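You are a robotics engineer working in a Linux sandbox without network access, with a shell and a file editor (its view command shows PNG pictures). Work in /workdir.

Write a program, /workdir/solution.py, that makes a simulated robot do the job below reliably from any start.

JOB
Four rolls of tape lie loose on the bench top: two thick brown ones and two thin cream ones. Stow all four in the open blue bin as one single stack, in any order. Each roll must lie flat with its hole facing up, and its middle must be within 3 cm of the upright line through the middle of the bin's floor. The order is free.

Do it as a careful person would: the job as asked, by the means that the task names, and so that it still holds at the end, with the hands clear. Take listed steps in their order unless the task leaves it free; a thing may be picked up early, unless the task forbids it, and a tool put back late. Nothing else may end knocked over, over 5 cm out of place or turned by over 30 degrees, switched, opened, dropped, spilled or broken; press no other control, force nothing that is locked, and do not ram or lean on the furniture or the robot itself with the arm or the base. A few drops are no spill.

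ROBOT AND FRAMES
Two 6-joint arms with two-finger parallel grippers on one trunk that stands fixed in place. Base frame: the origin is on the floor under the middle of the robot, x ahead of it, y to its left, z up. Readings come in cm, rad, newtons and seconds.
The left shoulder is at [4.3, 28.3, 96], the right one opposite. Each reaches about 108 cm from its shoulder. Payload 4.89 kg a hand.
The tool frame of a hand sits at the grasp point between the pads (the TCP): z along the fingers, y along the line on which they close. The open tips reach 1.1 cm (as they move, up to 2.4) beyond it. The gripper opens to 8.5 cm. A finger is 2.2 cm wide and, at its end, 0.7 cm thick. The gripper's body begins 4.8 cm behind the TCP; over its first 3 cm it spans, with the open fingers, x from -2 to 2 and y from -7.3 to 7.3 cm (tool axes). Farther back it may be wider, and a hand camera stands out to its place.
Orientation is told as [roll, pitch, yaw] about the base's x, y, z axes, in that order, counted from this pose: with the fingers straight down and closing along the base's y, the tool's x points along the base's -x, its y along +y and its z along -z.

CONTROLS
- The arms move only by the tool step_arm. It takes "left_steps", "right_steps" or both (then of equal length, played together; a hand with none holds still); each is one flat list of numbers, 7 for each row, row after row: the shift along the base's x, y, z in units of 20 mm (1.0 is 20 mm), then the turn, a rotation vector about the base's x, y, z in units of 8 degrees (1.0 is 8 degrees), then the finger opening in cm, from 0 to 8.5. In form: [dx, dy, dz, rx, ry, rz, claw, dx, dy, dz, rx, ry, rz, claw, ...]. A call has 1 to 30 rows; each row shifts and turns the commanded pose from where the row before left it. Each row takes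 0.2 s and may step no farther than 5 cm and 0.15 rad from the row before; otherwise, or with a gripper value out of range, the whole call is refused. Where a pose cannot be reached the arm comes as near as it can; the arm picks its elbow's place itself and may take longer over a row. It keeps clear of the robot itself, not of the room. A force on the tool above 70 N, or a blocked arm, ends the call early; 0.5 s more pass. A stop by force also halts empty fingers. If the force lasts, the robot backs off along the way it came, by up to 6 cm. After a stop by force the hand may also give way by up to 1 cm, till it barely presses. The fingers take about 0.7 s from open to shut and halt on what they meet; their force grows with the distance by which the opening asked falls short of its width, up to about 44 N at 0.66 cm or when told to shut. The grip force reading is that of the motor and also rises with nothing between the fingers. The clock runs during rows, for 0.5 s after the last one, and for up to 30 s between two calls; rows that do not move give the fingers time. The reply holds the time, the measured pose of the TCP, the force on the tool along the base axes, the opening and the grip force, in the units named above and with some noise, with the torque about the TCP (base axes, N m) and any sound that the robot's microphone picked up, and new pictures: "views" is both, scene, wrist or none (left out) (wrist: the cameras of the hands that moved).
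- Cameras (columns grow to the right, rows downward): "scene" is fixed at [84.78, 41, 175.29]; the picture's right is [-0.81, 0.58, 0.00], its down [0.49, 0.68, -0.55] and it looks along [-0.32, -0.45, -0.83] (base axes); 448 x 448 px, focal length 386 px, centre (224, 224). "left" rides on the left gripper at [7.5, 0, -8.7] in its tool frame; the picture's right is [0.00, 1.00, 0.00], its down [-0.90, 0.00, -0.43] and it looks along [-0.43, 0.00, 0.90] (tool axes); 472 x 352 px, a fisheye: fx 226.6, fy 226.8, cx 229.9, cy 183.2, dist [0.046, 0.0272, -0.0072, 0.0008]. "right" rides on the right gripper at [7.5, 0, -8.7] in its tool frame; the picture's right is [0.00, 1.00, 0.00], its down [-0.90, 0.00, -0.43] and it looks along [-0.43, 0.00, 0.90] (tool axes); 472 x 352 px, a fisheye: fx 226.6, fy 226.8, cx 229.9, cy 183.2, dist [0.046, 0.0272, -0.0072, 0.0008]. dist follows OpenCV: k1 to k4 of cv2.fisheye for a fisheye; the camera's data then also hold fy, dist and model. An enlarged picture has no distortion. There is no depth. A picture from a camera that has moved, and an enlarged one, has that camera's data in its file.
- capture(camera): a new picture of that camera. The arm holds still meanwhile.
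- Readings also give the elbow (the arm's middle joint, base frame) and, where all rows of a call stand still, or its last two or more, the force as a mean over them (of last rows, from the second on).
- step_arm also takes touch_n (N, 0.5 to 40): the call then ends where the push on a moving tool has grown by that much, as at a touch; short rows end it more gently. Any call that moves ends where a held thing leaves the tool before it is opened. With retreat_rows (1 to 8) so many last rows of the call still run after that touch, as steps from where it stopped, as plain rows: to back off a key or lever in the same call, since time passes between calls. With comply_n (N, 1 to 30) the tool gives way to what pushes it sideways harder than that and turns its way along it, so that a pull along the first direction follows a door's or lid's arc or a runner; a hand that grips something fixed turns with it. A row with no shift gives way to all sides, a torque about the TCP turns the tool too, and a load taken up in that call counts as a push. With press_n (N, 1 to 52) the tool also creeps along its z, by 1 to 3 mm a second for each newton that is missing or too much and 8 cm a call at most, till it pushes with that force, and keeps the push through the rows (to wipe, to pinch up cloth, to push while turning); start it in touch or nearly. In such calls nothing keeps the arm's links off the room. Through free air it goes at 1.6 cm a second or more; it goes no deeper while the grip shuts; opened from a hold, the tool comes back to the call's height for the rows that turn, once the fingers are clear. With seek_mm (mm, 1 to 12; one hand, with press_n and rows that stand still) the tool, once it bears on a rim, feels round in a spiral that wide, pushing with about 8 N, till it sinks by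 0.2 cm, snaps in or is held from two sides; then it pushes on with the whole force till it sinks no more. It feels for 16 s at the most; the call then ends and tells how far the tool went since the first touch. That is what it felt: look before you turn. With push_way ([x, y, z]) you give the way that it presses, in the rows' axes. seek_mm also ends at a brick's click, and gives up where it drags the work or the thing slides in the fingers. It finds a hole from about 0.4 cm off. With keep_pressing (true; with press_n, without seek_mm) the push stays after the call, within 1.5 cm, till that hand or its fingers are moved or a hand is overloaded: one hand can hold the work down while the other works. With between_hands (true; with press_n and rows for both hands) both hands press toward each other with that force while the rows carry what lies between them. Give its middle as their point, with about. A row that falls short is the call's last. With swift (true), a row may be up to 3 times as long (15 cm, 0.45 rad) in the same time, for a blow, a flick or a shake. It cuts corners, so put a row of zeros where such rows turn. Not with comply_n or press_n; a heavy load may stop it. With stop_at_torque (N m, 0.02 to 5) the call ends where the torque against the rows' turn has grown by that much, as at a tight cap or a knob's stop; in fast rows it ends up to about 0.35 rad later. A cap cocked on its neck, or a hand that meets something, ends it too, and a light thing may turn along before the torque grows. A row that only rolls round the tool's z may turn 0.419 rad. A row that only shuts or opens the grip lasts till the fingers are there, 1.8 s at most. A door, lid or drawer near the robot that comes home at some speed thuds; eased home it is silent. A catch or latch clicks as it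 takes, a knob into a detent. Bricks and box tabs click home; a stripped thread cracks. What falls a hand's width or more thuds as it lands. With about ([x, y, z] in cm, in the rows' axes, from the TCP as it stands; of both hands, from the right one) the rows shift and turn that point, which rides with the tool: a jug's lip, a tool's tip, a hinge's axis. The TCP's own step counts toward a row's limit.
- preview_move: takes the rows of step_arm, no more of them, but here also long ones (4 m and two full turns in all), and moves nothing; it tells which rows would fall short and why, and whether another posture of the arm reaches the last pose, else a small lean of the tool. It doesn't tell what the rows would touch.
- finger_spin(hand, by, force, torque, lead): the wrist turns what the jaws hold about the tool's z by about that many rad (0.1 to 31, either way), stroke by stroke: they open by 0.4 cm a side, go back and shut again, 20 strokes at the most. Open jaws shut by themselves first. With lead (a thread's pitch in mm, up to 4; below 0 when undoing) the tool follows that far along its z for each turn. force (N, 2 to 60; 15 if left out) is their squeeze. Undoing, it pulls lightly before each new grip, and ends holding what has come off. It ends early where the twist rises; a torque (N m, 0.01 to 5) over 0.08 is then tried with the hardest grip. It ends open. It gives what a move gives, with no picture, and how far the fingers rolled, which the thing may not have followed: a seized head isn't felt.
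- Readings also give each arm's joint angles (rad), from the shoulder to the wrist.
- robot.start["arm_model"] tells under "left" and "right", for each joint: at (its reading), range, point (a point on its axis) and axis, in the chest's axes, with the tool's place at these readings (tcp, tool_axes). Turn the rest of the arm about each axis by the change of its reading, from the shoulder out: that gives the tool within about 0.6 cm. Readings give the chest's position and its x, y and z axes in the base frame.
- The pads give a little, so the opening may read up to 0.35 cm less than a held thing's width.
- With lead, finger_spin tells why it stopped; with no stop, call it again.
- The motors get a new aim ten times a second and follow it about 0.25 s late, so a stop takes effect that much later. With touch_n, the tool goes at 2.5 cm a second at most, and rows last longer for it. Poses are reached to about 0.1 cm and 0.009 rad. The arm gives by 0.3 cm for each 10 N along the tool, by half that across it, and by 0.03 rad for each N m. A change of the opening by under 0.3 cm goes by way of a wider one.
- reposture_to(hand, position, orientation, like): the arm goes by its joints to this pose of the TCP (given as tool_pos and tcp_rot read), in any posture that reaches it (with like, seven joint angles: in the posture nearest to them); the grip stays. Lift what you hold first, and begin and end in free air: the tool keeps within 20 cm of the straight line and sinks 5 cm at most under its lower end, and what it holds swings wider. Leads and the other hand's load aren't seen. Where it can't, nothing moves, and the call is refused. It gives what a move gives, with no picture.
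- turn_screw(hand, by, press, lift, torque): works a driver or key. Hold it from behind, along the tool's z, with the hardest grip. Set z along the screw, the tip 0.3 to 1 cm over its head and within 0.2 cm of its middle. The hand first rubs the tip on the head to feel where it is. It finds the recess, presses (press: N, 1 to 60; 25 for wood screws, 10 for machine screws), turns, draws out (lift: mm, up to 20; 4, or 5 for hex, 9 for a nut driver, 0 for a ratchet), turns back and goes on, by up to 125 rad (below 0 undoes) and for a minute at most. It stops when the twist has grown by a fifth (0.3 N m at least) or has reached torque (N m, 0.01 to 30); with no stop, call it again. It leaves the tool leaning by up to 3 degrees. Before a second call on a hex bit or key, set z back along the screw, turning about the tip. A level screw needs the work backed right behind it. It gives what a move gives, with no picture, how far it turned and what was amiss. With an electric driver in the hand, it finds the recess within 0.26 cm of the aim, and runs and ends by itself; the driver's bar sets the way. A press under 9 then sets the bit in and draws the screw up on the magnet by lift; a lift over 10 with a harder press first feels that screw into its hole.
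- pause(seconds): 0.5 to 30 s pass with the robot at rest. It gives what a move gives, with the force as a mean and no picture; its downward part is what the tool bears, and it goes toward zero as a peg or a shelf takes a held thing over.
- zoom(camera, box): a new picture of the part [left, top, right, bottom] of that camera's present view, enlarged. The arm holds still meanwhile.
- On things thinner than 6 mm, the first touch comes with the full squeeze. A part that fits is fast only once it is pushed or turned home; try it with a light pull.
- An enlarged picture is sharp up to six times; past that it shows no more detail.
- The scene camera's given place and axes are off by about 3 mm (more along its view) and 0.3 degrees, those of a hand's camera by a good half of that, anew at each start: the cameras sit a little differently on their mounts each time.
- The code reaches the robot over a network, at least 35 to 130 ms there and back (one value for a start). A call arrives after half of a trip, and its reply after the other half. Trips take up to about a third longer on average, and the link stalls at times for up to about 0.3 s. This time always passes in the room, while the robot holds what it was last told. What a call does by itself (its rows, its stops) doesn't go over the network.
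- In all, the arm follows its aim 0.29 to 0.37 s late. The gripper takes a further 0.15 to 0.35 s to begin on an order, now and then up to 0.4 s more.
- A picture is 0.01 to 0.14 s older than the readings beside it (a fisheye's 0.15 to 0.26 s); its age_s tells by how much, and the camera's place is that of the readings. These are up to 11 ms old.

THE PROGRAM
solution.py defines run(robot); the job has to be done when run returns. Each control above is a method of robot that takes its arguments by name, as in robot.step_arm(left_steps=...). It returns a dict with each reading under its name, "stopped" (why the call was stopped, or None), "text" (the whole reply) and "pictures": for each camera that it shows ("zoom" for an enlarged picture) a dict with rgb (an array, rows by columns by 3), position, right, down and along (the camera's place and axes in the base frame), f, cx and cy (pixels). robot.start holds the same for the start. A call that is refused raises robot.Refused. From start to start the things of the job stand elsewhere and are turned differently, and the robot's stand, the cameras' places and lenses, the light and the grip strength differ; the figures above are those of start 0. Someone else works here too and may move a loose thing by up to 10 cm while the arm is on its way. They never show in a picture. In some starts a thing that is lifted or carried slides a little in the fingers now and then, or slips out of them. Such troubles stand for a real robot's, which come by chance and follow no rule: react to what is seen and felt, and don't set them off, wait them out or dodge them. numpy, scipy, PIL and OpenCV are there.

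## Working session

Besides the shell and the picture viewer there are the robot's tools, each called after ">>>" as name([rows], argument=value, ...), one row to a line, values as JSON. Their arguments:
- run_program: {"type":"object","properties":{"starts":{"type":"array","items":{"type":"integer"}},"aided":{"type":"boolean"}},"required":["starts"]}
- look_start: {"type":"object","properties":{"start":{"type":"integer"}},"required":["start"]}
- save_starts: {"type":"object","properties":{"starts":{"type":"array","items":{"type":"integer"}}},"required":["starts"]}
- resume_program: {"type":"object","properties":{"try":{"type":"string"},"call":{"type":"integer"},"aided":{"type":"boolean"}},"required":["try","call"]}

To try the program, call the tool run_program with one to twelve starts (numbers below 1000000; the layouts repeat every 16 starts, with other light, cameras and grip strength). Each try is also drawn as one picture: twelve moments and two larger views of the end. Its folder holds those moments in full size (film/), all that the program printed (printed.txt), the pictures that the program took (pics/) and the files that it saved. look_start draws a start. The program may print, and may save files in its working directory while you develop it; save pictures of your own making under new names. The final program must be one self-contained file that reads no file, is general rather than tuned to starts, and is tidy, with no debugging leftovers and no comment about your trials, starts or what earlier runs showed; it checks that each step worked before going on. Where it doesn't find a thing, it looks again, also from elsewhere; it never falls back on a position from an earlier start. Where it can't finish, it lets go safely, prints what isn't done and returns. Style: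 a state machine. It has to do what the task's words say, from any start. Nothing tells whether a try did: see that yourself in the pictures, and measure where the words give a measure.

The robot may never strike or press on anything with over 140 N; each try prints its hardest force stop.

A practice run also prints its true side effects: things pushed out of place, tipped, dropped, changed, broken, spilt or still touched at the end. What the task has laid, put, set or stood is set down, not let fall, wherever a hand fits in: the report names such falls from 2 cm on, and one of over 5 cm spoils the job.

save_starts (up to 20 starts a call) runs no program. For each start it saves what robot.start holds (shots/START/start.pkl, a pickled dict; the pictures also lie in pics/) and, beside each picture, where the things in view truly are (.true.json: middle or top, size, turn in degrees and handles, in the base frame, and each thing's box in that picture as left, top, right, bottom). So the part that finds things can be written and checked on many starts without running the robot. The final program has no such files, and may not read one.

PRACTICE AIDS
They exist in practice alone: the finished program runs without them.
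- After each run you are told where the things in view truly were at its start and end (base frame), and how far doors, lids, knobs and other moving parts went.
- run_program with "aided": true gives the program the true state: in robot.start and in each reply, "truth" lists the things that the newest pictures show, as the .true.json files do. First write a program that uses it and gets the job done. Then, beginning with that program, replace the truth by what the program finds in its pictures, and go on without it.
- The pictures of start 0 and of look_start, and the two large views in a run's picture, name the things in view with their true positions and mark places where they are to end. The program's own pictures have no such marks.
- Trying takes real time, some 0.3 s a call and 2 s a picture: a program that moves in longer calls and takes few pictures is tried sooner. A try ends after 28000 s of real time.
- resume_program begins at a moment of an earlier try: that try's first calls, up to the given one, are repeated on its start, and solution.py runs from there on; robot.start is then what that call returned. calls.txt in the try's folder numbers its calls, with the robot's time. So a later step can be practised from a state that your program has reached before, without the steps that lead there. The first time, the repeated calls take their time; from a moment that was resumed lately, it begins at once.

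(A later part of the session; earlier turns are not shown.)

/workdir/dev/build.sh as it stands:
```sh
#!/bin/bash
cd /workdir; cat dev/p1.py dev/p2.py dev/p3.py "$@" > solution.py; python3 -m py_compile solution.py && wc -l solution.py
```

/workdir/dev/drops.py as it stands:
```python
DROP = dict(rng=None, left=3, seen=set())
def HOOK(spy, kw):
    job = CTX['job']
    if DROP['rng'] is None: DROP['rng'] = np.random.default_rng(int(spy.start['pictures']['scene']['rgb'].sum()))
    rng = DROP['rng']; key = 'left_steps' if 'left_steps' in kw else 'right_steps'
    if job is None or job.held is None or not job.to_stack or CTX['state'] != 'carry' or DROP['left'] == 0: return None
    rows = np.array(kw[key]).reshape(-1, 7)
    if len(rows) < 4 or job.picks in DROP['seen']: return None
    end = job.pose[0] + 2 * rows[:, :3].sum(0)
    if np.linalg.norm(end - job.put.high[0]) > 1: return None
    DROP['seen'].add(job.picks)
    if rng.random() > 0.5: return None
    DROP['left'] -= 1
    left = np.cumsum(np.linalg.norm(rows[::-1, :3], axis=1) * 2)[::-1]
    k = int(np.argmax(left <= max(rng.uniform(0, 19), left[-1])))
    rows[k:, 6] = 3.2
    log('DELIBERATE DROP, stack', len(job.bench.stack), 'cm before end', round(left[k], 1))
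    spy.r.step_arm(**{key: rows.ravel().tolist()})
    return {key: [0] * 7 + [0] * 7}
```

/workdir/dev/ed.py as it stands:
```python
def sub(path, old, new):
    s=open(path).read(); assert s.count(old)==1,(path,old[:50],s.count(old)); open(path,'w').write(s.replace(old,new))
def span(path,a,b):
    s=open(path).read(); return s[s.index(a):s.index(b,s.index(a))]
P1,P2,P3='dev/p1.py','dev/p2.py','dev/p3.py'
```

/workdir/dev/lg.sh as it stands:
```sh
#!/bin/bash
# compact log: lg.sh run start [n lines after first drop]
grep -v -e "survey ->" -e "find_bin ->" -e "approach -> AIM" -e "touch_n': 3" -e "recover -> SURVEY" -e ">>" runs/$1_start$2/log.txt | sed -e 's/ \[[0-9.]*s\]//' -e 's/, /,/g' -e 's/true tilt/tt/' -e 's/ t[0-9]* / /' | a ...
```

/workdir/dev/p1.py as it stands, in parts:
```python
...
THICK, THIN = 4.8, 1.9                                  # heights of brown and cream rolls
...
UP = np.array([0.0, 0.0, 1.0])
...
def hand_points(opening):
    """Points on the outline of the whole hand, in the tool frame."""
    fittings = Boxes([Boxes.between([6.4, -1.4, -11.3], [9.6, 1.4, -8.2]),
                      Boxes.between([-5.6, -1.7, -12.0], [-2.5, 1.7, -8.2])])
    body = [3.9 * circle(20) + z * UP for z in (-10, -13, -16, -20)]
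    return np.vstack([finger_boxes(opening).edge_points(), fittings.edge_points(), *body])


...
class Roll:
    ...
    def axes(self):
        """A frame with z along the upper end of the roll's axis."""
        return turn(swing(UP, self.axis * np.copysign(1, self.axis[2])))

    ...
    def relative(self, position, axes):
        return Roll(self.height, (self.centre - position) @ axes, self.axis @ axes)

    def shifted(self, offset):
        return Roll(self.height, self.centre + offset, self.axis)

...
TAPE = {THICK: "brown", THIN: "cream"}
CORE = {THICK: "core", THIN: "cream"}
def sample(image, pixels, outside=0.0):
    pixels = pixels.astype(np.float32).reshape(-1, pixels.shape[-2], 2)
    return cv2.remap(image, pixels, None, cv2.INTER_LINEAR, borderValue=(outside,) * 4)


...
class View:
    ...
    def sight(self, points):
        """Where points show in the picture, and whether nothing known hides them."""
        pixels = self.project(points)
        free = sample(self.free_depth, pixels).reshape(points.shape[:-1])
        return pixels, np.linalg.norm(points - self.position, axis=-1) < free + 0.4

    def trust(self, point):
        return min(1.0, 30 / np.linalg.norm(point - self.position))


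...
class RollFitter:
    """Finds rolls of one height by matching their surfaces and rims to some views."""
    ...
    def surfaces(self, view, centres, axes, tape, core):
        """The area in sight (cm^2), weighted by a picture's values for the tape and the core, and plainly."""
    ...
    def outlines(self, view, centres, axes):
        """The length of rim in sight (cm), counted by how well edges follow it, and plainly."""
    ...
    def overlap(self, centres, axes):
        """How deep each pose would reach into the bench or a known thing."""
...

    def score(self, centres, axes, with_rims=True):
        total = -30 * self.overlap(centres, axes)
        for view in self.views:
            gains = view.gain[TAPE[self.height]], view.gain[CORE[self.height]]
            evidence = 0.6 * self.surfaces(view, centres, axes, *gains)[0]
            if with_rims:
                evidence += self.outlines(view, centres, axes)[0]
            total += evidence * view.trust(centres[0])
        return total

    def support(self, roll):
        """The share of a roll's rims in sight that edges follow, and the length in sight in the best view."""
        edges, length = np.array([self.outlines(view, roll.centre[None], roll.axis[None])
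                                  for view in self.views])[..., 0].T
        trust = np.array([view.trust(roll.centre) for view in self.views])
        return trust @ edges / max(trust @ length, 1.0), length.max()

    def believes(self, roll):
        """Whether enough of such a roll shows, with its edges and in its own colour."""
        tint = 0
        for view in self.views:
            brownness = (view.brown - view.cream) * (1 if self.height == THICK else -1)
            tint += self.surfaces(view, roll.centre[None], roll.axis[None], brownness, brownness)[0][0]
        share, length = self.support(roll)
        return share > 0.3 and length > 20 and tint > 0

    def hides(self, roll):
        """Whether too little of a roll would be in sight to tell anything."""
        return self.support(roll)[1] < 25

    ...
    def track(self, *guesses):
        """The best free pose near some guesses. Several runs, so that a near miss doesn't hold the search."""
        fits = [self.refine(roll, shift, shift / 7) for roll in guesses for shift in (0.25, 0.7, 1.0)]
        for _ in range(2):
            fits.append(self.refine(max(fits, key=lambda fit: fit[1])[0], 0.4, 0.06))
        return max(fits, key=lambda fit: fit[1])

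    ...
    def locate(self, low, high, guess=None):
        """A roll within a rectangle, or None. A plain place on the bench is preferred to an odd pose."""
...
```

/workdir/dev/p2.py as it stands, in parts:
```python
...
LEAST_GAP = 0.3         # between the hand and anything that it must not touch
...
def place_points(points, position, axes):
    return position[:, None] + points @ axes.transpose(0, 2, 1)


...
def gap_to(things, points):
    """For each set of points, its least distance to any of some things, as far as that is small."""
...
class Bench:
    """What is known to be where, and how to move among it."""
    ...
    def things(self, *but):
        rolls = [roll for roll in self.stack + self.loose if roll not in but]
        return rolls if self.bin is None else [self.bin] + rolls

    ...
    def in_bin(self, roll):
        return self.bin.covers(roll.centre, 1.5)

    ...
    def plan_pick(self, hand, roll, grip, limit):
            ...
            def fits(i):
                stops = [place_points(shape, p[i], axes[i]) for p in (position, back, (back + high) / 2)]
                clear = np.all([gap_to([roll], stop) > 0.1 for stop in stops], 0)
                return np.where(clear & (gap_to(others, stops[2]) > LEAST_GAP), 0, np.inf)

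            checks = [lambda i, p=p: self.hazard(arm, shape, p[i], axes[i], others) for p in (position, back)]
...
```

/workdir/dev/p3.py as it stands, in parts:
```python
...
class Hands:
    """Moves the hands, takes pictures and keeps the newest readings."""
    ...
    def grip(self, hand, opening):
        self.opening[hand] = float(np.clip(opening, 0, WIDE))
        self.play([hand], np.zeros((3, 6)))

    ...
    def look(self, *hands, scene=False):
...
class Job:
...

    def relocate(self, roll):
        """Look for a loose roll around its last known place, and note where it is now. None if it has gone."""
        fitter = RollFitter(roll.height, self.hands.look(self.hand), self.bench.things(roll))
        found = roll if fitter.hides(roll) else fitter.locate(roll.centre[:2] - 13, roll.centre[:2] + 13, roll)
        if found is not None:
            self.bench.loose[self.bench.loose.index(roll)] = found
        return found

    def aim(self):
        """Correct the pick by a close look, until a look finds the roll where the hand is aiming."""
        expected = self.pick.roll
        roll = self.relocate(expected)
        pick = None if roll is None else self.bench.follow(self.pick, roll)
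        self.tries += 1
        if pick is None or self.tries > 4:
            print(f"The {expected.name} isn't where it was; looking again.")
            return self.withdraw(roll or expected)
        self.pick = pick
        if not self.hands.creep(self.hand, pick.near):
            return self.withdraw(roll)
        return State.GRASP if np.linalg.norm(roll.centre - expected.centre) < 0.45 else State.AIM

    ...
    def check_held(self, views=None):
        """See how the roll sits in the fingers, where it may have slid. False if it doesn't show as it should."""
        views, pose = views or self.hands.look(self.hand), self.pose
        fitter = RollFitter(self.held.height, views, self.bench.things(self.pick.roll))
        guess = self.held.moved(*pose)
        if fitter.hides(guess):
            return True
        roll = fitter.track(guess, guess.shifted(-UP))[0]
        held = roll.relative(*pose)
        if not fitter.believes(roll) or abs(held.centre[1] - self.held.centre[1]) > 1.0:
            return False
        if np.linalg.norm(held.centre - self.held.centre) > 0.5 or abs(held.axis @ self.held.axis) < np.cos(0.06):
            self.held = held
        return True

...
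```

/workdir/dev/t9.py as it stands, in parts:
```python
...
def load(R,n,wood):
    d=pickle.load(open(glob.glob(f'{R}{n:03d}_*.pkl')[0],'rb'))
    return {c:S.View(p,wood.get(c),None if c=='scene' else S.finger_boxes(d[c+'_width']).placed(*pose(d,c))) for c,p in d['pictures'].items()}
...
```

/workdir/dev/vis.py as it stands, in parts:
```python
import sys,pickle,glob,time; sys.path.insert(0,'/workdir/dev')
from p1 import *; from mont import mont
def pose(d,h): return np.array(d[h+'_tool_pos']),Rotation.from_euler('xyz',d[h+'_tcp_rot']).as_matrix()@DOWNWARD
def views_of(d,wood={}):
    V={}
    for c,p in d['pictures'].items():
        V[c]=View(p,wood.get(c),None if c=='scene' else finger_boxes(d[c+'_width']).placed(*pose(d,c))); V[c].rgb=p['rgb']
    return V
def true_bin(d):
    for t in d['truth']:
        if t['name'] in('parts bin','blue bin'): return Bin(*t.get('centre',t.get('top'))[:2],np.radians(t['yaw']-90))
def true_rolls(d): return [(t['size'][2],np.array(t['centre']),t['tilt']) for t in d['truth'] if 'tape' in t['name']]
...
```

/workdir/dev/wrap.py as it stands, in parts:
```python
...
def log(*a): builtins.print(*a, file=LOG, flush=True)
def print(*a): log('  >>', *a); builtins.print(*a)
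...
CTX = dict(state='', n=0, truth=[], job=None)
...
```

View /tmp/m.png

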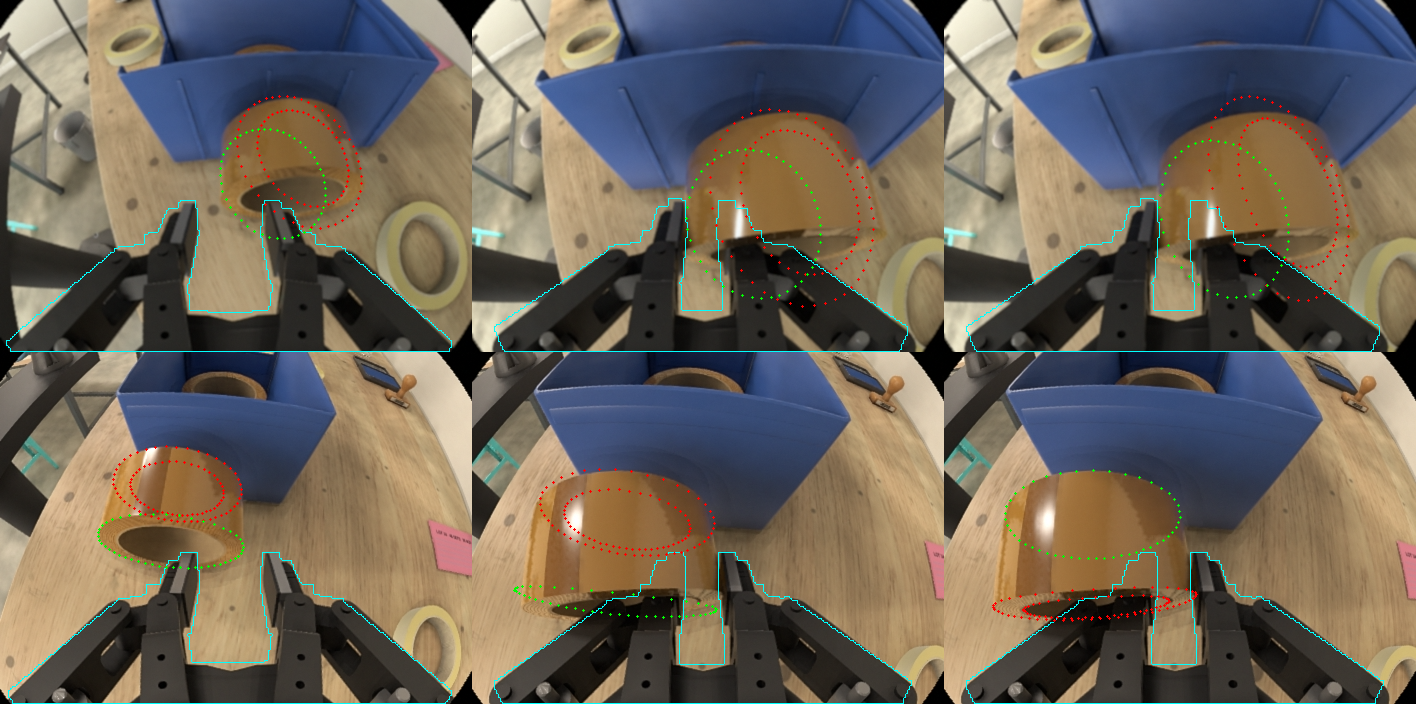

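```bash
cd /workdir && for s in 61 62; do grep -v -e "survey ->" -e "find_bin ->" -e "approach -> AIM" -e "touch_n': 3" -e "recover -> SURVEY" runs/009_start$s/log.txt | grep -m1 -B7 "find_rolls -> SEARCH" | sed -e 's/ \[[0-9.]*s\]//' -e 's/, /,/g' -e 's/true tilt/tt/' | grep -v ">>" | cut -c1-185; echo; done; dev/lg.sh 009 53 12; grep -c "make_room" runs/009_start*/log.txt | tr '\n' ' '; grep -B3 -A2 "isn't where" runs/009_start54/log.txt runs/009_start60/log.txt -h | cut -c1-170
```

```text
#15 t59 aim -> AIM 4.8@[69.0,21.9,92.4]/0(err [0.0,-0.1,0.0] tt 0)
#17 t62 aim -> GRASP 4.8@[69.0,22.0,92.4]/0(err [-0.0,-0.0,0.0] tt 0)
#20 t68 grasp -> LIFT 4.8@[69.0,22.0,92.4]/0(err [0.1,-0.0,0.0] tt 0) depth 2.9 w 1.69
#22 t72 lift -> CARRY 4.8@[69.1,22.4,107.8]/1(err [0.1,-0.0,-0.0] tt 1) depth 2.9 w 1.69
DELIBERATE DROP,stack 0 cm before end 15.0
#24 t79 carry -> RECOVER 
#34 t99 find_rolls -> SEARCH stack  loose 4.8@[69.8,-22.4,92.4]/0 1.9@[94.3,16.5,91.0]/0 1.9@[99.0,-37.2,91.0]/0

#10 t18 choose -> APPROACH left 4.8@[71.5,12.7,92.4]/0 w1.55 d3.2 slope 10 cost 3.5 direct True
#15 t60 aim -> GRASP 4.8@[71.8,12.6,92.4]/0(err [0.0,-0.1,0.0] tt 0)
#18 t66 grasp -> LIFT 4.8@[71.8,12.6,92.4]/0(err [0.2,-0.1,-0.1] tt 1) depth 3.0 w 1.64
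#20 t70 lift -> CARRY 4.8@[71.6,12.8,107.9]/0(err [0.2,-0.1,-0.0] tt 1) depth 3.0 w 1.64
DELIBERATE DROP,stack 0 cm before end 12.7
#22 t76 carry -> RECOVER 
#32 t96 find_rolls -> SEARCH stack  loose 4.8@[77.1,-24.7,92.4]/0 1.9@[81.5,-40.8,91.0]/0 1.9@[91.0,19.3,91.0]/0

DELIBERATE DROP,stack 0 cm before end 8.1
#22 carry -> RECOVER 
#33 find_rolls -> CHOOSE stack  loose 4.8@[73.1,-37.4,92.4]/0 4.8@[89.0,1.5,95.6]/89 1.9@[99.0,23.5,91.0]/0 1.9@[90.2,-25.9,91.0]/0
#33 choose -> APPROACH right 4.8@[89.0,1.5,95.6]/89 w4.8 d2.0 slope 21 cost 22.5 direct False
#38 aim -> GRASP 4.8@[89.0,1.5,95.6]/89(err [-0.1,-0.3,-0.0] tt 90)
#41 grasp -> LIFT 4.8@[89.0,1.5,95.6]/89(err [-0.1,-0.3,-0.0] tt 90) depth 1.9 w 5.02
#44 lift -> CARRY 4.8@[89.2,1.3,110.8]/87(err [-0.1,-0.2,-0.0] tt 88) depth 1.9 w 5.02
#46 carry -> PLACE 4.8@[80.8,-52.9,109.5]/18(err [-0.2,-0.2,0.1] tt 19) depth 1.9 w 5.02 put 4.8@[81.0,-53.0,93.9]/18 cost 9.0 stack False
#50 place -> RELEASE 4.8@[81.2,-53.1,94.1]/18(err [-0.1,-0.2,0.2] tt 19) depth 1.9 w 5.02
#52 release -> RECOVER stack  loose 4.8@[73.1,-37.4,92.4]/0 1.9@[99.0,23.5,91.0]/0 1.9@[90.2,-25.9,91.0]/0
#64 find_rolls -> CHOOSE stack  loose 4.8@[73.0,-37.4,92.4]/0 4.8@[81.6,-53.3,92.4]/0 1.9@[99.0,23.5,91.0]/0 1.9@[90.2,-25.9,91.0]/0
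#64 choose -> APPROACH right 4.8@[81.6,-53.3,92.4]/0 w1.55 d3.2 slope 10 cost 4.1 direct True
runs/009_start49/log.txt:0 runs/009_start53/log.txt:0 runs/009_start54/log.txt:0 runs/009_start55/log.txt:0 runs/009_start58/log.txt:0 runs/009_start59/log.txt:0 runs/009_start60/log.txt:0 runs/009_start61/log.txt:0 runs/009_start62/log.txt:0 runs/009_start63/log.txt:0 runs/009_start64/log.txt:0 runs/009_start65/log.txt:0 #11 t23 find_rolls -> CHOOSE [17.2s] stack  loose 4.8@[71.5, 31.2, 92.4]/0 4.8@[78.8, -40.9, 92.4]/0 1.9@[80.9, -22.6, 91.0]/0 1.9@[92.2, 32.1, 91.0]/0
#11 t23 choose -> APPROACH [4.7s] right 4.8@[78.8, -40.9, 92.4]/0 w1.55 d3.2 slope 10 cost 2.6 direct True
#13 t53 approach -> AIM [0.0s] 
  >> The brown roll isn't where it was; looking again.
#17 t59 aim -> CHOOSE [2.4s] 4.8@[78.8, -40.9, 92.4]/0(err [8.1, -4.2, 0.0] true tilt 0)
#17 t59 choose -> APPROACH [4.0s] right 4.8@[71.0, -36.9, 92.4]/0 w1.55 d3.2 slope 10 cost 2.6 direct True
--
#50 t142 release -> CHOOSE [0.9s] stack 4.8@[86.7, -0.3, 92.8]/0 4.8@[86.8, -0.2, 97.6]/0(err [0.3, -0.0, 0.0] true tilt 0) loose 1.9@[92.4, 33.0, 91.0]/0 1.9@[76.4, -17.
#50 t142 choose -> APPROACH [0.9s] right 1.9@[76.4, -17.0, 91.0]/0 w1.55 d1.65 slope 10 cost 2.1 direct True
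#52 t153 approach -> AIM [0.0s] 
  >> The cream roll isn't where it was; looking again.
#56 t158 aim -> CHOOSE [1.7s] 1.9@[76.4, -17.0, 91.0]/0(err [-0.6, 5.8, -0.0] true tilt 0)
#56 t158 choose -> APPROACH [1.1s] right 1.9@[77.1, -22.6, 91.0]/0 w1.55 d1.65 slope 10 cost 2.1 direct True
```

```bash
cd /workdir && python3 - <<'E'
import sys; sys.path.insert(0,'dev')
from ed import *
sub(P1,'''        """Whether enough of such a roll shows, with its edges and in its own colour."""''','''        """Whether such a roll has room, and enough of it shows, with its edges and in its own colour."""''')
sub(P1,"        return share > 0.3 and length > 20 and tint > 0\n","        return share > 0.3 and length > 20 and tint > 0 and self.overlap(roll.centre[None], roll.axis[None])[0] < 0.7\n")
sub(P1,'''    def hides(self, roll):''','''    def allows(self, roll):
        """Whether the colours at a roll's place suit it, as far as that place is in sight."""
        suited, area = np.sum([self.surfaces(view, roll.centre[None], roll.axis[None], view.suits[TAPE[self.height]],
                                             view.suits[CORE[self.height]]) for view in self.views], 0)[:, 0]
        return suited + 3 > 0.65 * area

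    def hides(self, roll):''')
sub(P2,'''                return np.where(clear & (gap_to(others, stops[2]) > LEAST_GAP), 0, np.inf)
''','''                # The fingers must not shut on the bin's wall along with the roll.
                clear &= gap_to([self.bin], place_points(hand_points(grip.width), position[i], axes[i])) > 0.1
                return np.where(clear & (gap_to(others, stops[2]) > LEAST_GAP), 0, np.inf)
''')
sub(P3,span(P3,"    def relocate(self, roll):","    def aim(self):"),'''    def relocate(self, roll, if_hidden=None):
        """Look for a loose roll around its last known place, and note where it is now. None if it has gone."""
        fitter = RollFitter(roll.height, self.hands.look(self.hand), self.bench.things(roll))
        if fitter.hides(roll) and fitter.allows(roll):
            return if_hidden
        found = fitter.locate(roll.centre[:2] - 13, roll.centre[:2] + 13, roll)
        if found is not None:
            self.bench.loose[self.bench.loose.index(roll)] = found
        return found

''')
sub(P3,"        roll = self.relocate(expected)\n","        roll = self.relocate(expected, if_hidden=expected)\n")
sub(P3,span(P3,"        if fitter.hides(guess):\n            return True","        if np.linalg.norm(held.centre - self.held.centre) > 0.5"),'''        roll = fitter.track(guess, guess.shifted(-UP))[0]
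        held = roll.relative(*pose)
        if fitter.hides(guess) or not fitter.believes(roll) or abs(held.centre[1] - self.held.centre[1]) > 1.0:
            return fitter.allows(guess)
''')
E
cat > dev/force_nudge.py <<'E'
_plan_for = Bench.plan_for; FORCED = dict(n=0)
def plan_for(self, roll):
    if roll.tilt > 0.3 and self.in_bin(roll) and CTX['job'].nudges == 0: log('FORCED no pick'); return None
    return _plan_for(self, roll)
Bench.plan_for = plan_for
_drag = Hands.drag
def drag(self, hand, shift):
    a = self.pose(hand)[0]; _drag(self, hand, shift); log('DRAG', shift.round(1), 'went', (self.pose(hand)[0]-a).round(1), self.reading['stopped'], self.reading[hand+'_wrist_force'])
Hands.drag = drag
E
sed -i 's/rng.uniform(0, 19)/rng.uniform(2, 10)/' dev/drops.py; dev/build.sh dev/wrap.py dev/drops.py dev/force_nudge.py
cat > dev/t11.py <<'E'
from vis import *
# colour share at true flat places, and at places shifted by 10 cm
import random
fs=[f for f in sorted(glob.glob('runs/009_start*/*_grasp.pkl')+glob.glob('runs/009_start*/*_aim.pkl'))]; random.seed(1); out=[]
for f in random.sample(fs,70):
    R=f.rsplit('/',1)[0]; wood={c:v.wood for c,v in views_of(pickle.load(open(sorted(glob.glob(R+'/*.pkl'))[0],'rb'))).items()}
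    d=pickle.load(open(f,'rb')); h=list(d['pictures'])[0]; V=list(views_of(d,wood).values()); p=pose(d,h)[0]
    T=true_rolls(d)
    if not T or true_bin(d) is None: continue
    H,c,t=min(T,key=lambda t:np.linalg.norm(t[1]-p))
    if t%180 or np.linalg.norm(c-p)>12: continue
    F=RollFitter(H,V,[true_bin(d)]); v=V[0]; row=[H]
    for r in (Roll(H,c,UP),Roll(H,c+2*(p-c)*[1,1,0],UP)):
        s,a=np.array(F.surfaces(v,r.centre[None],r.axis[None],v.suits[TAPE[H]],v.suits[CORE[H]]))[:,0]; row+=[(s+3)/max(a,1e-3)]
    out.append(row)
out=np.array(out)
for H in (THICK,THIN): o=out[out[:,0]==H]; print(H,len(o),np.sort(o[:,1]).round(2)[:8],np.sort(o[:,2]).round(2)[::3])
E
python3 dev/t11.py
```

```text
1607 solution.py
4.8 24 [0.66 0.7  0.75 0.78 0.89 0.92 0.94 0.95] [0.13 0.46 0.6  0.66 0.7  0.71 0.72 0.72]
1.9 12 [0.8  0.85 0.86 0.87 0.9  0.9  0.91 0.91] [0.38 0.45 0.46 0.49]
```

```bash
cd /workdir && sed -e 's/v.suits\[TAPE/v.gain[TAPE/; s/v.suits\[CORE/v.gain[CORE/; s/(s+3)/s/' dev/t11.py > dev/t12.py && python3 dev/t12.py
```

```text
4.8 24 [0.21 0.29 0.36 0.37 0.39 0.4  0.4  0.41] [-0.85 -0.35 -0.3  -0.29 -0.27 -0.24 -0.22 -0.21]
1.9 12 [0.28 0.42 0.44 0.45 0.46 0.52 0.53 0.55] [-0.59 -0.53 -0.46 -0.3 ]
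```

```bash
cd /workdir && python3 - <<'E'
import sys; sys.path.insert(0,'dev')
from ed import *
sub(P1,span(P1,"    def allows(self, roll):","    def hides(self, roll):"),'''    def allows(self, roll):
        """Whether the colours at a roll's place don't speak against it."""
        return self.score(roll.centre[None], roll.axis[None], with_rims=False)[0] > -1

''')
E
grep -n "def trust" -A4 dev/p1.py; python3 - <<'E'
import sys; sys.path.insert(0,'/workdir/dev')
from ed import *
import os; os.chdir('/workdir')
sub(P1,span(P1,"    def score(self, centres, axes, with_rims=True):","    def support(self, roll):"),'''    def evidence(self, centres, axes, with_rims=True):
        total = 0
        for view in self.views:
            gains = view.gain[TAPE[self.height]], view.gain[CORE[self.height]]
            evidence = 0.6 * self.surfaces(view, centres, axes, *gains)[0]
            if with_rims:
                evidence += self.outlines(view, centres, axes)[0]
            total += evidence * view.trust(centres[0])
        return total

    def score(self, centres, axes, with_rims=True):
        return self.evidence(centres, axes, with_rims) - 30 * self.overlap(centres, axes)

''')
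sub(P1,"self.score(roll.centre[None], roll.axis[None], with_rims=False)[0] > -1","self.evidence(roll.centre[None], roll.axis[None], with_rims=False)[0] > -1")
E
dev/build.sh dev/wrap.py dev/drops.py dev/force_nudge.py; python3 dev/t9.py
```

```text
354:    def trust(self, point):
355-        return min(1.0, 30 / np.linalg.norm(point - self.position))
356-
357-
358-def optimise(score, start, spread, rounds=12, count=100):
1608 solution.pyTraceback (most recent call last):
  File "/workdir/dev/t9.py", line 22, in <module>
    p=B.plan_for(r); n=B.plan_nudge(r); print(s,r.centre.round(1),np.degrees(r.tilt).round(),p and (p.hand,p.grip.width,p.cost),n and (n.hand,n.pose[0].round(1),n.pose[1][:,2].round(2),n.shift.round(2),round(n.cost,1)))
  File "/workdir/solution.py", line 1602, in plan_for
    if roll.tilt > 0.3 and self.in_bin(roll) and CTX['job'].nudges == 0: log('FORCED no pick'); return None
                                                 ^^^^^^^^^^^^^^^^^
AttributeError: 'NoneType' object has no attribute 'nudges'
```

>>> run_program(starts=[59,53,58,66,67,68,69,70,71,72], aided=true)

```text
start 59: the program ran to its end; ended at 704 s after 248 calls; force stops 0; side effects: none; picture: runs/010_start59/film.png
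truly, at the start (base frame, cm): packing tape roll middle [63.8, 23.1, 92.4], turned 180.0 degrees; packing tape roll middle [77.8, -33.6, 92.4], turned -121.0 degrees; clear tape roll middle [81.0, -19.7, 91.0], turned -180.0 degrees; clear tape roll middle [89.3, 24.5, 91.0], turned 104.0 degrees; parts bin middle [78.3, -1.3, 96.2], turned 103.0 degrees; kitchen scale tare button middle [66.2, 44.5, 91.9], slid to -0.0 (shut 0.0, open 0.2); right dispatch bench drawer middle [74.6, -27.9, 77.8], slid to 0.0 (shut 0.0, open 41.5)
truly, at the end (base frame, cm): packing tape roll middle [78.9, -1.6, 97.6], turned 98.0 degrees; packing tape roll middle [78.6, -1.6, 92.8], turned -177.0 degrees; clear tape roll middle [78.7, -1.5, 101.0], turned 138.0 degrees; clear tape roll middle [78.7, -1.6, 102.9], turned 50.0 degrees; kitchen scale tare button middle [66.2, 44.5, 91.9], slid to -0.0 (shut 0.0, open 0.2); marker pen middle [67.8, -55.0, 90.9], turned -20.0 degrees; kitchen scale middle [74.8, 50.0, 90.9], turned -90.0 degrees
truly, parts that move: kitchen scale tare button slides from 0 (shut) to 2 (open) mm: -0 at the start, -0 to -0 on the way, -0 at the end; right dispatch bench drawer slides from 0 (shut) to 415 (open) mm: 0 at the start, 0 to 0 on the way, 0 at the end; stapler arm turns from 0 (shut) to 9 (open) degrees: -0 at the start, -0 to -0 on the way, -0 at the end
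The brown roll slipped out of the fingers; looking for it.
The brown roll slipped out of the fingers; looking for it.
The brown roll slipped out of the fingers; looking for it.
Done: the four rolls are stacked in the bin.

start 53: the program ran to its end; ended at 505 s after 183 calls; force stops 0; side effects: none; picture: runs/010_start53/film.png
truly, at the start (base frame, cm): packing tape roll middle [63.4, 7.0, 92.4], turned -132.0 degrees; packing tape roll middle [72.9, -37.3, 92.4], turned -37.0 degrees; clear tape roll middle [90.0, -25.8, 91.0], turned -34.0 degrees; clear tape roll middle [99.1, 23.8, 91.0], turned -109.0 degrees; marker pen middle [67.8, -55.0, 90.9], turned -20.0 degrees
truly, at the end (base frame, cm): packing tape roll middle [87.1, -3.3, 97.6], turned 51.0 degrees; packing tape roll middle [87.3, -2.7, 92.8], turned -103.0 degrees; clear tape roll middle [86.5, -3.8, 101.0], turned -56.0 degrees; clear tape roll middle [86.5, -3.6, 102.9], turned -132.0 degrees; kitchen scale tare button middle [66.2, 44.5, 91.9], slid to -0.0 (shut 0.0, open 0.2); marker pen middle [67.8, -55.0, 90.9], turned -20.0 degrees; kitchen scale middle [74.8, 50.0, 90.9], turned -90.0 degrees
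truly, parts that move: kitchen scale tare button slides from 0 (shut) to 2 (open) mm: -0 at the start, -0 to -0 on the way, -0 at the end; stapler arm turns from 0 (shut) to 9 (open) degrees: -0 at the start, -0 to -0 on the way, -0 at the end
The brown roll slipped out of the fingers; looking for it.
The brown roll isn't safely held; putting it back.
Done: the four rolls are stacked in the bin.

start 58: the program ran to its end; ended at 927 s after 335 calls; force stops 0; side effects: none; picture: runs/010_start58/film.png
truly, at the start (base frame, cm): packing tape roll middle [60.8, 25.1, 92.4], turned -92.0 degrees; blue bin top [73.8, 1.3, 90.4], turned -174.0 degrees; packing tape roll middle [65.3, -33.0, 92.4], turned 84.0 degrees; clear tape roll middle [101.4, -24.5, 91.0], turned -102.0 degrees; clear tape roll middle [84.7, 22.8, 91.0], turned 105.0 degrees; marker pen middle [67.8, -55.0, 90.9], turned -20.0 degrees; kitchen scale tare button middle [66.2, 44.5, 91.9], slid to -0.0 (shut 0.0, open 0.2); parts bin middle [73.8, 1.3, 96.2], turned -174.0 degrees; right dispatch bench drawer middle [74.6, -27.9, 77.8], slid to 0.0 (shut 0.0, open 41.5)
truly, at the end (base frame, cm): packing tape roll middle [73.8, -0.4, 97.6], turned -83.0 degrees; packing tape roll middle [73.5, 0.2, 92.8], turned 116.0 degrees; clear tape roll middle [73.4, 0.2, 101.0], turned -52.0 degrees; clear tape roll middle [73.5, 0.8, 102.9], turned -146.0 degrees; kitchen scale tare button middle [66.2, 44.5, 91.9], slid to -0.0 (shut 0.0, open 0.2); marker pen middle [67.8, -55.0, 90.9], turned -20.0 degrees; kitchen scale middle [74.8, 50.0, 90.9], turned -90.0 degrees
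truly, parts that move: kitchen scale tare button slides from 0 (shut) to 2 (open) mm: -0 at the start, -0 to -0 on the way, -0 at the end; right dispatch bench drawer slides from 0 (shut) to 415 (open) mm: 0 at the start, 0 to 0 on the way, 0 at the end; stapler arm turns from 0 (shut) to 9 (open) degrees: -0 at the start, -0 to -0 on the way, -0 at the end
The brown roll isn't where it was; looking again.
The cream roll slipped out of the fingers; looking for it.
The cream roll isn't where it was; looking again.
The cream roll slipped out of the fingers; looking for it.
The cream roll isn't where it was; looking again.
The cream roll isn't where it was; looking again.
The cream roll slipped out of the fingers; looking for it.
The cream roll slipped out of the fingers; looking for it.
Done: the four rolls are stacked in the bin.

start 66: the program ran to its end; ended at 378 s after 156 calls; force stops 0; side effects: none; picture: runs/010_start66/film.png
truly, at the start (base frame, cm): packing tape roll middle [66.5, 33.1, 92.4], turned 174.0 degrees; blue bin top [70.1, -4.9, 90.4], turned 162.0 degrees; packing tape roll middle [75.5, -35.3, 92.4], turned -84.0 degrees; clear tape roll middle [102.9, -27.8, 91.0], turned -144.0 degrees; clear tape roll middle [66.5, 16.2, 91.0], turned 15.0 degrees; marker pen middle [67.8, -50.0, 90.9], turned -20.0 degrees; parts bin middle [70.1, -4.9, 96.2], turned 162.0 degrees; kitchen scale tare button middle [66.2, 49.5, 91.9], slid to -0.0 (shut 0.0, open 0.2)
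truly, at the end (base frame, cm): packing tape roll middle [69.9, -4.8, 97.6], turned 144.0 degrees; packing tape roll middle [70.2, -4.5, 92.8], turned -75.0 degrees; clear tape roll middle [69.9, -4.5, 102.9], turned -142.0 degrees; clear tape roll middle [70.0, -4.7, 101.0], turned -2.0 degrees; kitchen scale tare button middle [66.2, 49.5, 91.9], slid to -0.0 (shut 0.0, open 0.2); marker pen middle [67.8, -50.0, 90.9], turned -20.0 degrees
truly, parts that move: kitchen scale tare button slides from 0 (shut) to 2 (open) mm: -0 at the start, -0 to -0 on the way, -0 at the end; stapler arm turns from 0 (shut) to 9 (open) degrees: -0 at the start, -0 to -0 on the way, -0 at the end
The cream roll slipped out of the fingers; looking for it.
Done: the four rolls are stacked in the bin.

start 67: the program ran to its end; ended at 906 s after 323 calls; force stops 0; side effects: none; picture: runs/010_start67/film.png
truly, at the start (base frame, cm): packing tape roll middle [74.9, 33.3, 92.4], turned 90.0 degrees; blue bin top [85.0, 5.7, 90.4], turned 90.0 degrees; packing tape roll middle [73.4, -11.8, 92.4], turned -115.0 degrees; clear tape roll middle [71.6, -37.1, 91.0], turned 82.0 degrees; clear tape roll middle [83.1, 20.4, 91.0], turned -83.0 degrees; kitchen scale tare button middle [66.2, 49.5, 91.9], slid to -0.0 (shut 0.0, open 0.2); marker pen middle [67.8, -50.0, 90.9], turned -20.0 degrees; kitchen scale middle [74.8, 55.0, 90.9], turned -90.0 degrees
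truly, at the end (base frame, cm): packing tape roll middle [85.6, 6.0, 97.6], turned 11.0 degrees; blue bin top [84.9, 5.6, 90.4], turned 90.0 degrees; packing tape roll middle [86.5, 5.9, 92.8], turned 105.0 degrees; clear tape roll middle [85.0, 6.1, 102.9], turned 133.0 degrees; clear tape roll middle [85.1, 6.0, 101.0], turned -24.0 degrees; kitchen scale tare button middle [66.2, 49.5, 91.9], slid to -0.0 (shut 0.0, open 0.2); marker pen middle [67.8, -50.0, 90.9], turned -20.0 degrees
truly, parts that move: kitchen scale tare button slides from 0 (shut) to 2 (open) mm: -0 at the start, -0 to -0 on the way, -0 at the end; stapler arm turns from 0 (shut) to 9 (open) degrees: -0 at the start, -0 to -0 on the way, -0 at the end
The brown roll slipped out of the fingers; looking for it.
The brown roll slipped out of the fingers; looking for it.
The brown roll slipped out of the fingers; looking for it.
Done: the four rolls are stacked in the bin.

start 68: the program ran to its end; ended at 330 s after 127 calls; force stops 0; side effects: none; picture: runs/010_start68/film.png
truly, at the start (base frame, cm): packing tape roll middle [60.1, 25.1, 92.4], turned -66.0 degrees; blue bin top [66.7, -2.6, 90.4], turned -123.0 degrees; packing tape roll middle [64.9, -26.9, 92.4], turned 119.0 degrees; clear tape roll middle [97.2, -26.7, 91.0], turned -171.0 degrees; clear tape roll middle [79.7, 28.8, 91.0], turned -69.0 degrees; kitchen scale tare button middle [66.2, 44.5, 91.9], slid to -0.0 (shut 0.0, open 0.2); parts bin middle [66.7, -2.6, 96.2], turned -123.0 degrees; kitchen scale middle [74.8, 50.0, 90.9], turned -90.0 degrees; marker pen middle [67.8, -55.0, 90.9], turned -20.0 degrees
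truly, at the end (base frame, cm): packing tape roll middle [66.4, -2.8, 97.6], turned -25.0 degrees; packing tape roll middle [65.8, -2.2, 92.8], turned -159.0 degrees; clear tape roll middle [66.6, -2.8, 102.9], turned -132.0 degrees; clear tape roll middle [66.8, -2.5, 101.0], turned -47.0 degrees; kitchen scale tare button middle [66.2, 44.5, 91.9], slid to -0.0 (shut 0.0, open 0.2); marker pen middle [67.8, -55.0, 90.9], turned -20.0 degrees; kitchen scale middle [74.8, 50.0, 90.9], turned -90.0 degrees
truly, parts that move: kitchen scale tare button slides from 0 (shut) to 2 (open) mm: -0 at the start, -0 to -0 on the way, -0 at the end; stapler arm turns from 0 (shut) to 9 (open) degrees: -0 at the start, -0 to -0 on the way, -0 at the end
The brown roll slipped out of the fingers; looking for it.
Done: the four rolls are stacked in the bin.

start 69: the program ran to its end; ended at 1058 s after 375 calls; force stops 0; side effects: none; picture: runs/010_start69/film.png
truly, at the start (base frame, cm): packing tape roll middle [63.4, 7.0, 92.4], turned -132.0 degrees; packing tape roll middle [72.9, -37.3, 92.4], turned -37.0 degrees; clear tape roll middle [90.0, -25.8, 91.0], turned -34.0 degrees; clear tape roll middle [99.1, 23.8, 91.0], turned -109.0 degrees; kitchen scale tare button middle [66.2, 44.5, 91.9], slid to -0.0 (shut 0.0, open 0.2); marker pen middle [67.8, -55.0, 90.9], turned -20.0 degrees
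truly, at the end (base frame, cm): packing tape roll middle [87.1, -3.1, 92.8], turned -125.0 degrees; packing tape roll middle [86.9, -3.2, 97.6], turned -33.0 degrees; clear tape roll middle [86.4, -3.4, 101.0], turned -46.0 degrees; clear tape roll middle [85.9, -3.9, 102.9], turned -131.0 degrees; kitchen scale tare button middle [66.2, 44.5, 91.9], slid to -0.0 (shut 0.0, open 0.2); marker pen middle [67.8, -55.0, 90.9], turned -20.0 degrees; kitchen scale middle [74.8, 50.0, 90.9], turned -90.0 degrees
truly, parts that move: kitchen scale tare button slides from 0 (shut) to 2 (open) mm: -0 at the start, -0 to -0 on the way, -0 at the end; stapler arm turns from 0 (shut) to 9 (open) degrees: -0 at the start, -0 to -0 on the way, -0 at the end
The brown roll slipped out of the fingers; looking for it.
The brown roll slipped out of the fingers; looking for it.
The brown roll slipped out of the fingers; looking for it.
The brown roll isn't where it was; looking again.
The brown roll slipped out of the fingers; looking for it.
The brown roll slipped out of the fingers; looking for it.
The cream roll slipped out of the fingers; looking for it.
Done: the four rolls are stacked in the bin.

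start 70: the program ran to its end; ended at 815 s after 291 calls; force stops 0; side effects: brown tape tipped; picture: runs/010_start70/film.png
truly, at the start (base frame, cm): packing tape roll middle [71.4, 31.1, 92.4], turned 33.0 degrees; blue bin top [83.7, -1.6, 90.4], turned 28.0 degrees; packing tape roll middle [78.4, -40.8, 92.4], turned -148.0 degrees; clear tape roll middle [80.5, -22.4, 91.0], turned -175.0 degrees; clear tape roll middle [92.1, 32.0, 91.0], turned -32.0 degrees; parts bin middle [83.7, -1.6, 96.2], turned 28.0 degrees
truly, at the end (base frame, cm): packing tape roll middle [84.2, -2.6, 97.6], turned -141.0 degrees; packing tape roll middle [85.0, -3.1, 92.8], turned -127.0 degrees; clear tape roll middle [83.6, -1.8, 101.0], turned 176.0 degrees; clear tape roll middle [83.5, -1.7, 102.9], turned -30.0 degrees; kitchen scale tare button middle [66.2, 44.5, 91.9], slid to -0.0 (shut 0.0, open 0.2); marker pen middle [67.8, -55.0, 90.9], turned -20.0 degrees
truly, parts that move: kitchen scale tare button slides from 0 (shut) to 2 (open) mm: -0 at the start, -0 to -0 on the way, -0 at the end; stapler arm turns from 0 (shut) to 9 (open) degrees: -0 at the start, -0 to -0 on the way, -0 at the end
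The brown roll slipped out of the fingers; looking for it.
The brown roll slipped out of the fingers; looking for it.
The brown roll isn't where it was; looking again.
The brown roll slipped out of the fingers; looking for it.
Done: the four rolls are stacked in the bin.

start 71: the program ran to its end; ended at 464 s after 167 calls; force stops 0; side effects: none; picture: runs/010_start71/film.png
truly, at the start (base frame, cm): packing tape roll middle [62.8, 29.2, 92.4], turned -88.0 degrees; packing tape roll middle [59.5, -41.1, 92.4], turned 9.0 degrees; clear tape roll middle [81.6, -37.3, 91.0], turned 93.0 degrees; clear tape roll middle [64.3, 10.8, 91.0], turned 121.0 degrees; parts bin middle [76.7, -14.8, 96.2], turned -111.0 degrees; kitchen scale tare button middle [66.2, 39.5, 91.9], slid to -0.0 (shut 0.0, open 0.2)
truly, at the end (base frame, cm): packing tape roll middle [76.7, -14.1, 92.8], turned 47.0 degrees; packing tape roll middle [76.4, -14.1, 97.6], turned 79.0 degrees; clear tape roll middle [76.5, -13.8, 102.9], turned 108.0 degrees; clear tape roll middle [76.7, -14.0, 101.0], turned 121.0 degrees; kitchen scale tare button middle [66.2, 39.5, 91.9], slid to -0.0 (shut 0.0, open 0.2); kitchen scale middle [74.8, 45.0, 90.9], turned -90.0 degrees; marker pen middle [67.8, -60.0, 90.9], turned -20.0 degrees
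truly, parts that move: kitchen scale tare button slides from 0 (shut) to 2 (open) mm: -0 at the start, -0 to -0 on the way, -0 at the end; stapler arm turns from 0 (shut) to 9 (open) degrees: -0 at the start, -0 to -0 on the way, -0 at the end
The brown roll slipped out of the fingers; looking for it.
The brown roll slipped out of the fingers; looking for it.
The brown roll slipped out of the fingers; looking for it.
Done: the four rolls are stacked in the bin.

start 72: the program ran to its end; ended at 637 s after 256 calls; force stops 0; side effects: none; picture: runs/010_start72/film.png
truly, at the start (base frame, cm): packing tape roll middle [64.0, 28.0, 92.4], turned 161.0 degrees; blue bin top [72.4, -20.1, 90.4], turned 99.0 degrees; packing tape roll middle [64.2, -38.6, 92.4], turned 50.0 degrees; clear tape roll middle [92.1, -38.6, 91.0], turned 103.0 degrees; clear tape roll middle [80.5, 12.2, 91.0], turned 54.0 degrees; parts bin middle [72.4, -20.1, 96.2], turned 99.0 degrees
truly, at the end (base frame, cm): packing tape roll middle [72.4, -20.0, 97.6], turned -110.0 degrees; packing tape roll middle [72.3, -20.0, 92.8], turned 42.0 degrees; clear tape roll middle [72.4, -19.9, 101.0], turned -30.0 degrees; clear tape roll middle [72.6, -19.5, 102.9], turned 98.0 degrees; kitchen scale tare button middle [66.2, 39.5, 91.9], slid to -0.0 (shut 0.0, open 0.2); kitchen scale middle [74.8, 45.0, 90.9], turned -90.0 degrees; marker pen middle [67.8, -60.0, 90.9], turned -20.0 degrees
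truly, parts that move: kitchen scale tare button slides from 0 (shut) to 2 (open) mm: -0 at the start, -0 to -0 on the way, -0 at the end; stapler arm turns from 0 (shut) to 9 (open) degrees: -0 at the start, -0 to -0 on the way, -0 at the end
The brown roll slipped out of the fingers; looking for it.
The brown roll slipped out of the fingers; looking for it.
The cream roll slipped out of the fingers; looking for it.
The cream roll slipped out of the fingers; looking for it.
The cream roll slipped out of the fingers; looking for it.
Done: the four rolls are stacked in the bin.
```

```bash
cd /workdir; f() { grep -v -e "survey ->" -e "find_bin ->" -e "approach -> AIM" -e "touch_n': 3" -e "recover -> SURVEY" runs/010_start$1/log.txt | sed -e 's/ \[[0-9.]*s\]//' -e 's/, /,/g' -e 's/true tilt/tt/' -e 's/ t[0-9]* / /' -e 's/ 1.9@\[[^]]*,91.0\]\/0//g'; }; for s in 53 58 59 66 67 68 69 70 71 72; do f $s | grep -E -B1 -A0 "FORCED" | grep find_rolls | cut -c1-150 | sed "s/^/$s /"; f $s | grep -A2 "DRAG" | grep -v -e make_room -e '^--' | cut -c1-150 | sed "s/^/$s    /"; done; grep -c -e "-> SEARCH" runs/010_start*/log.txt | tr '\n' ' '; echo; f 53 | grep -B5 -A4 "safely" | cut -c1-170
```

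```text
58 #80 find_rolls -> CHOOSE stack 4.8@[73.3,1.6,92.8]/0 4.8@[73.5,1.6,97.6]/0(err [-0.3,-0.1,0.0] tt 0) loose 1.9@[73.4,10.5,95.8]/59
58    DRAG [ 0.7 -6.5  0. ] went [ 0.8 -6.4  0.7] None [-0.7,-0.1,4.9]
58    #96 find_rolls -> CHOOSE stack 4.8@[73.3,1.6,92.8]/0 4.8@[73.6,0.6,97.6]/0(err [-0.3,-0.2,0.0] tt 0) loose 1.9@[74.1,7.3,96.0]/90
59 #34 find_rolls -> CHOOSE stack  loose 4.8@[63.9,23.1,92.4]/0 4.8@[83.3,3.4,95.8]/90
59    DRAG [ 1.6 -6.3 -0. ] went [ 1.6 -6.4 -0. ] None [-0.5,0.0,0.7]
59    #50 find_rolls -> CHOOSE stack  loose 4.8@[63.9,23.1,92.4]/0 4.8@[84.4,-1.0,92.8]/0
67 #31 find_rolls -> CHOOSE stack  loose 4.8@[73.3,-11.7,92.4]/0 4.8@[85.7,9.3,95.6]/89
67    DRAG [ 0.1 -6.5  0. ] went [ 0.  -6.2  0. ] None [-0.1,1.4,4.5]
67    #46 find_rolls -> CHOOSE stack  loose 4.8@[73.3,-11.7,92.4]/0 4.8@[85.5,3.1,95.6]/90
67    DRAG [-0.1  6.5  0. ] went [-0.2  6.4 -0.4] None [0.4,0.4,0.2]
67    #61 find_rolls -> CHOOSE stack  loose 4.8@[73.3,-11.7,92.4]/0 4.8@[85.4,6.8,92.8]/0
67    DRAG [ 6.5 -0.2 -0. ] went [ 6.3 -0.2  0.4] None [0.5,-0.2,-1.0]
67    #187 find_rolls -> CHOOSE stack 4.8@[86.3,6.2,92.8]/0(err [-1.0,0.4,0.0] tt 0) loose 4.8@[78.0,4.6,95.7]/89
67    DRAG [6.5 0.1 0. ] went [ 6.3 -0.   0.1] None [-0.2,0.0,1.0]
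67    #231 find_rolls -> CHOOSE stack  loose 4.8@[85.6,4.6,92.8]/0 4.8@[72.1,37.3,92.4]/0
69 #73 find_rolls -> CHOOSE stack 4.8@[86.5,-3.5,92.8]/0(err [0.0,-0.7,0.0] tt 0) loose 4.8@[79.9,-8.8,95.3]/90
69    DRAG [5.2 3.9 0. ] went [ 5.3  3.8 -0.1] None [-0.7,0.0,-0.2]
69    #90 find_rolls -> CHOOSE stack 4.8@[86.5,-3.5,92.8]/0(err [0.0,-0.7,0.0] tt 0) loose 4.8@[82.3,-6.9,95.9]/56
70 #53 find_rolls -> CHOOSE stack 4.8@[83.9,-1.6,92.8]/0(err [-0.5,0.7,0.0] tt 0) loose 4.8@[79.0,3.6,96.0]/89
70    DRAG [ 4.  -5.1 -0. ] went [ 4.  -5.2  0.1] None [0.1,0.0,0.5]
70    #69 find_rolls -> CHOOSE stack 4.8@[83.9,-1.6,92.8]/0(err [-1.1,1.3,0.0] tt 0) loose 4.8@[80.5,1.1,96.4]/65
72 #51 find_rolls -> CHOOSE stack 4.8@[72.3,-19.7,92.8]/0(err [0.0,0.3,0.0] tt 0) loose 4.8@[66.6,-22.3,96.1]/52
72    DRAG [ 5.9  2.6 -0. ] went [ 6.   2.6 -3.4] None [-0.2,-0.6,0.0]
72    #66 find_rolls -> CHOOSE stack 4.8@[72.3,-19.7,92.8]/0(err [0.0,0.3,0.0] tt 0) loose 4.8@[66.5,-22.3,96.0]/52
runs/010_start53/log.txt:0 runs/010_start58/log.txt:0 runs/010_start59/log.txt:0 runs/010_start66/log.txt:0 runs/010_start67/log.txt:0 runs/010_start68/log.txt:0 runs/010_start69/log.txt:1 runs/010_start70/log.txt:0 runs/010_start71/log.txt:0 runs/010_start72/log.txt:0 
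#22 carry -> RECOVER 
#33 find_rolls -> CHOOSE stack  loose 4.8@[73.1,-37.4,92.4]/0 4.8@[90.6,0.2,92.8]/0
#33 choose -> APPROACH left 4.8@[90.6,0.2,92.8]/0 w1.55 d2.6 slope 20 cost 6.8 direct True
#37 aim -> GRASP 4.8@[90.6,0.2,92.8]/0(err [0.0,-0.1,0.0] tt 0)
#40 grasp -> LIFT 4.8@[90.6,0.2,92.8]/0(err [-0.1,0.3,0.0] tt 0) depth 2.1 w 1.77
  >> The brown roll isn't safely held; putting it back.
#43 lift -> PLACE 4.8@[93.3,-1.7,102.3]/19(err [2.6,-1.8,-5.8] tt 5) depth -1.7 w 1.77
#47 place -> RELEASE 4.8@[92.9,-1.5,86.8]/24(err [2.3,-1.6,-6.1] tt 1) depth -1.7 w 1.77
#49 release -> RECOVER stack  loose 4.8@[73.1,-37.4,92.4]/0
#61 find_rolls -> CHOOSE stack  loose 4.8@[73.1,-37.4,92.4]/0 4.8@[90.7,-0.2,92.8]/0
```

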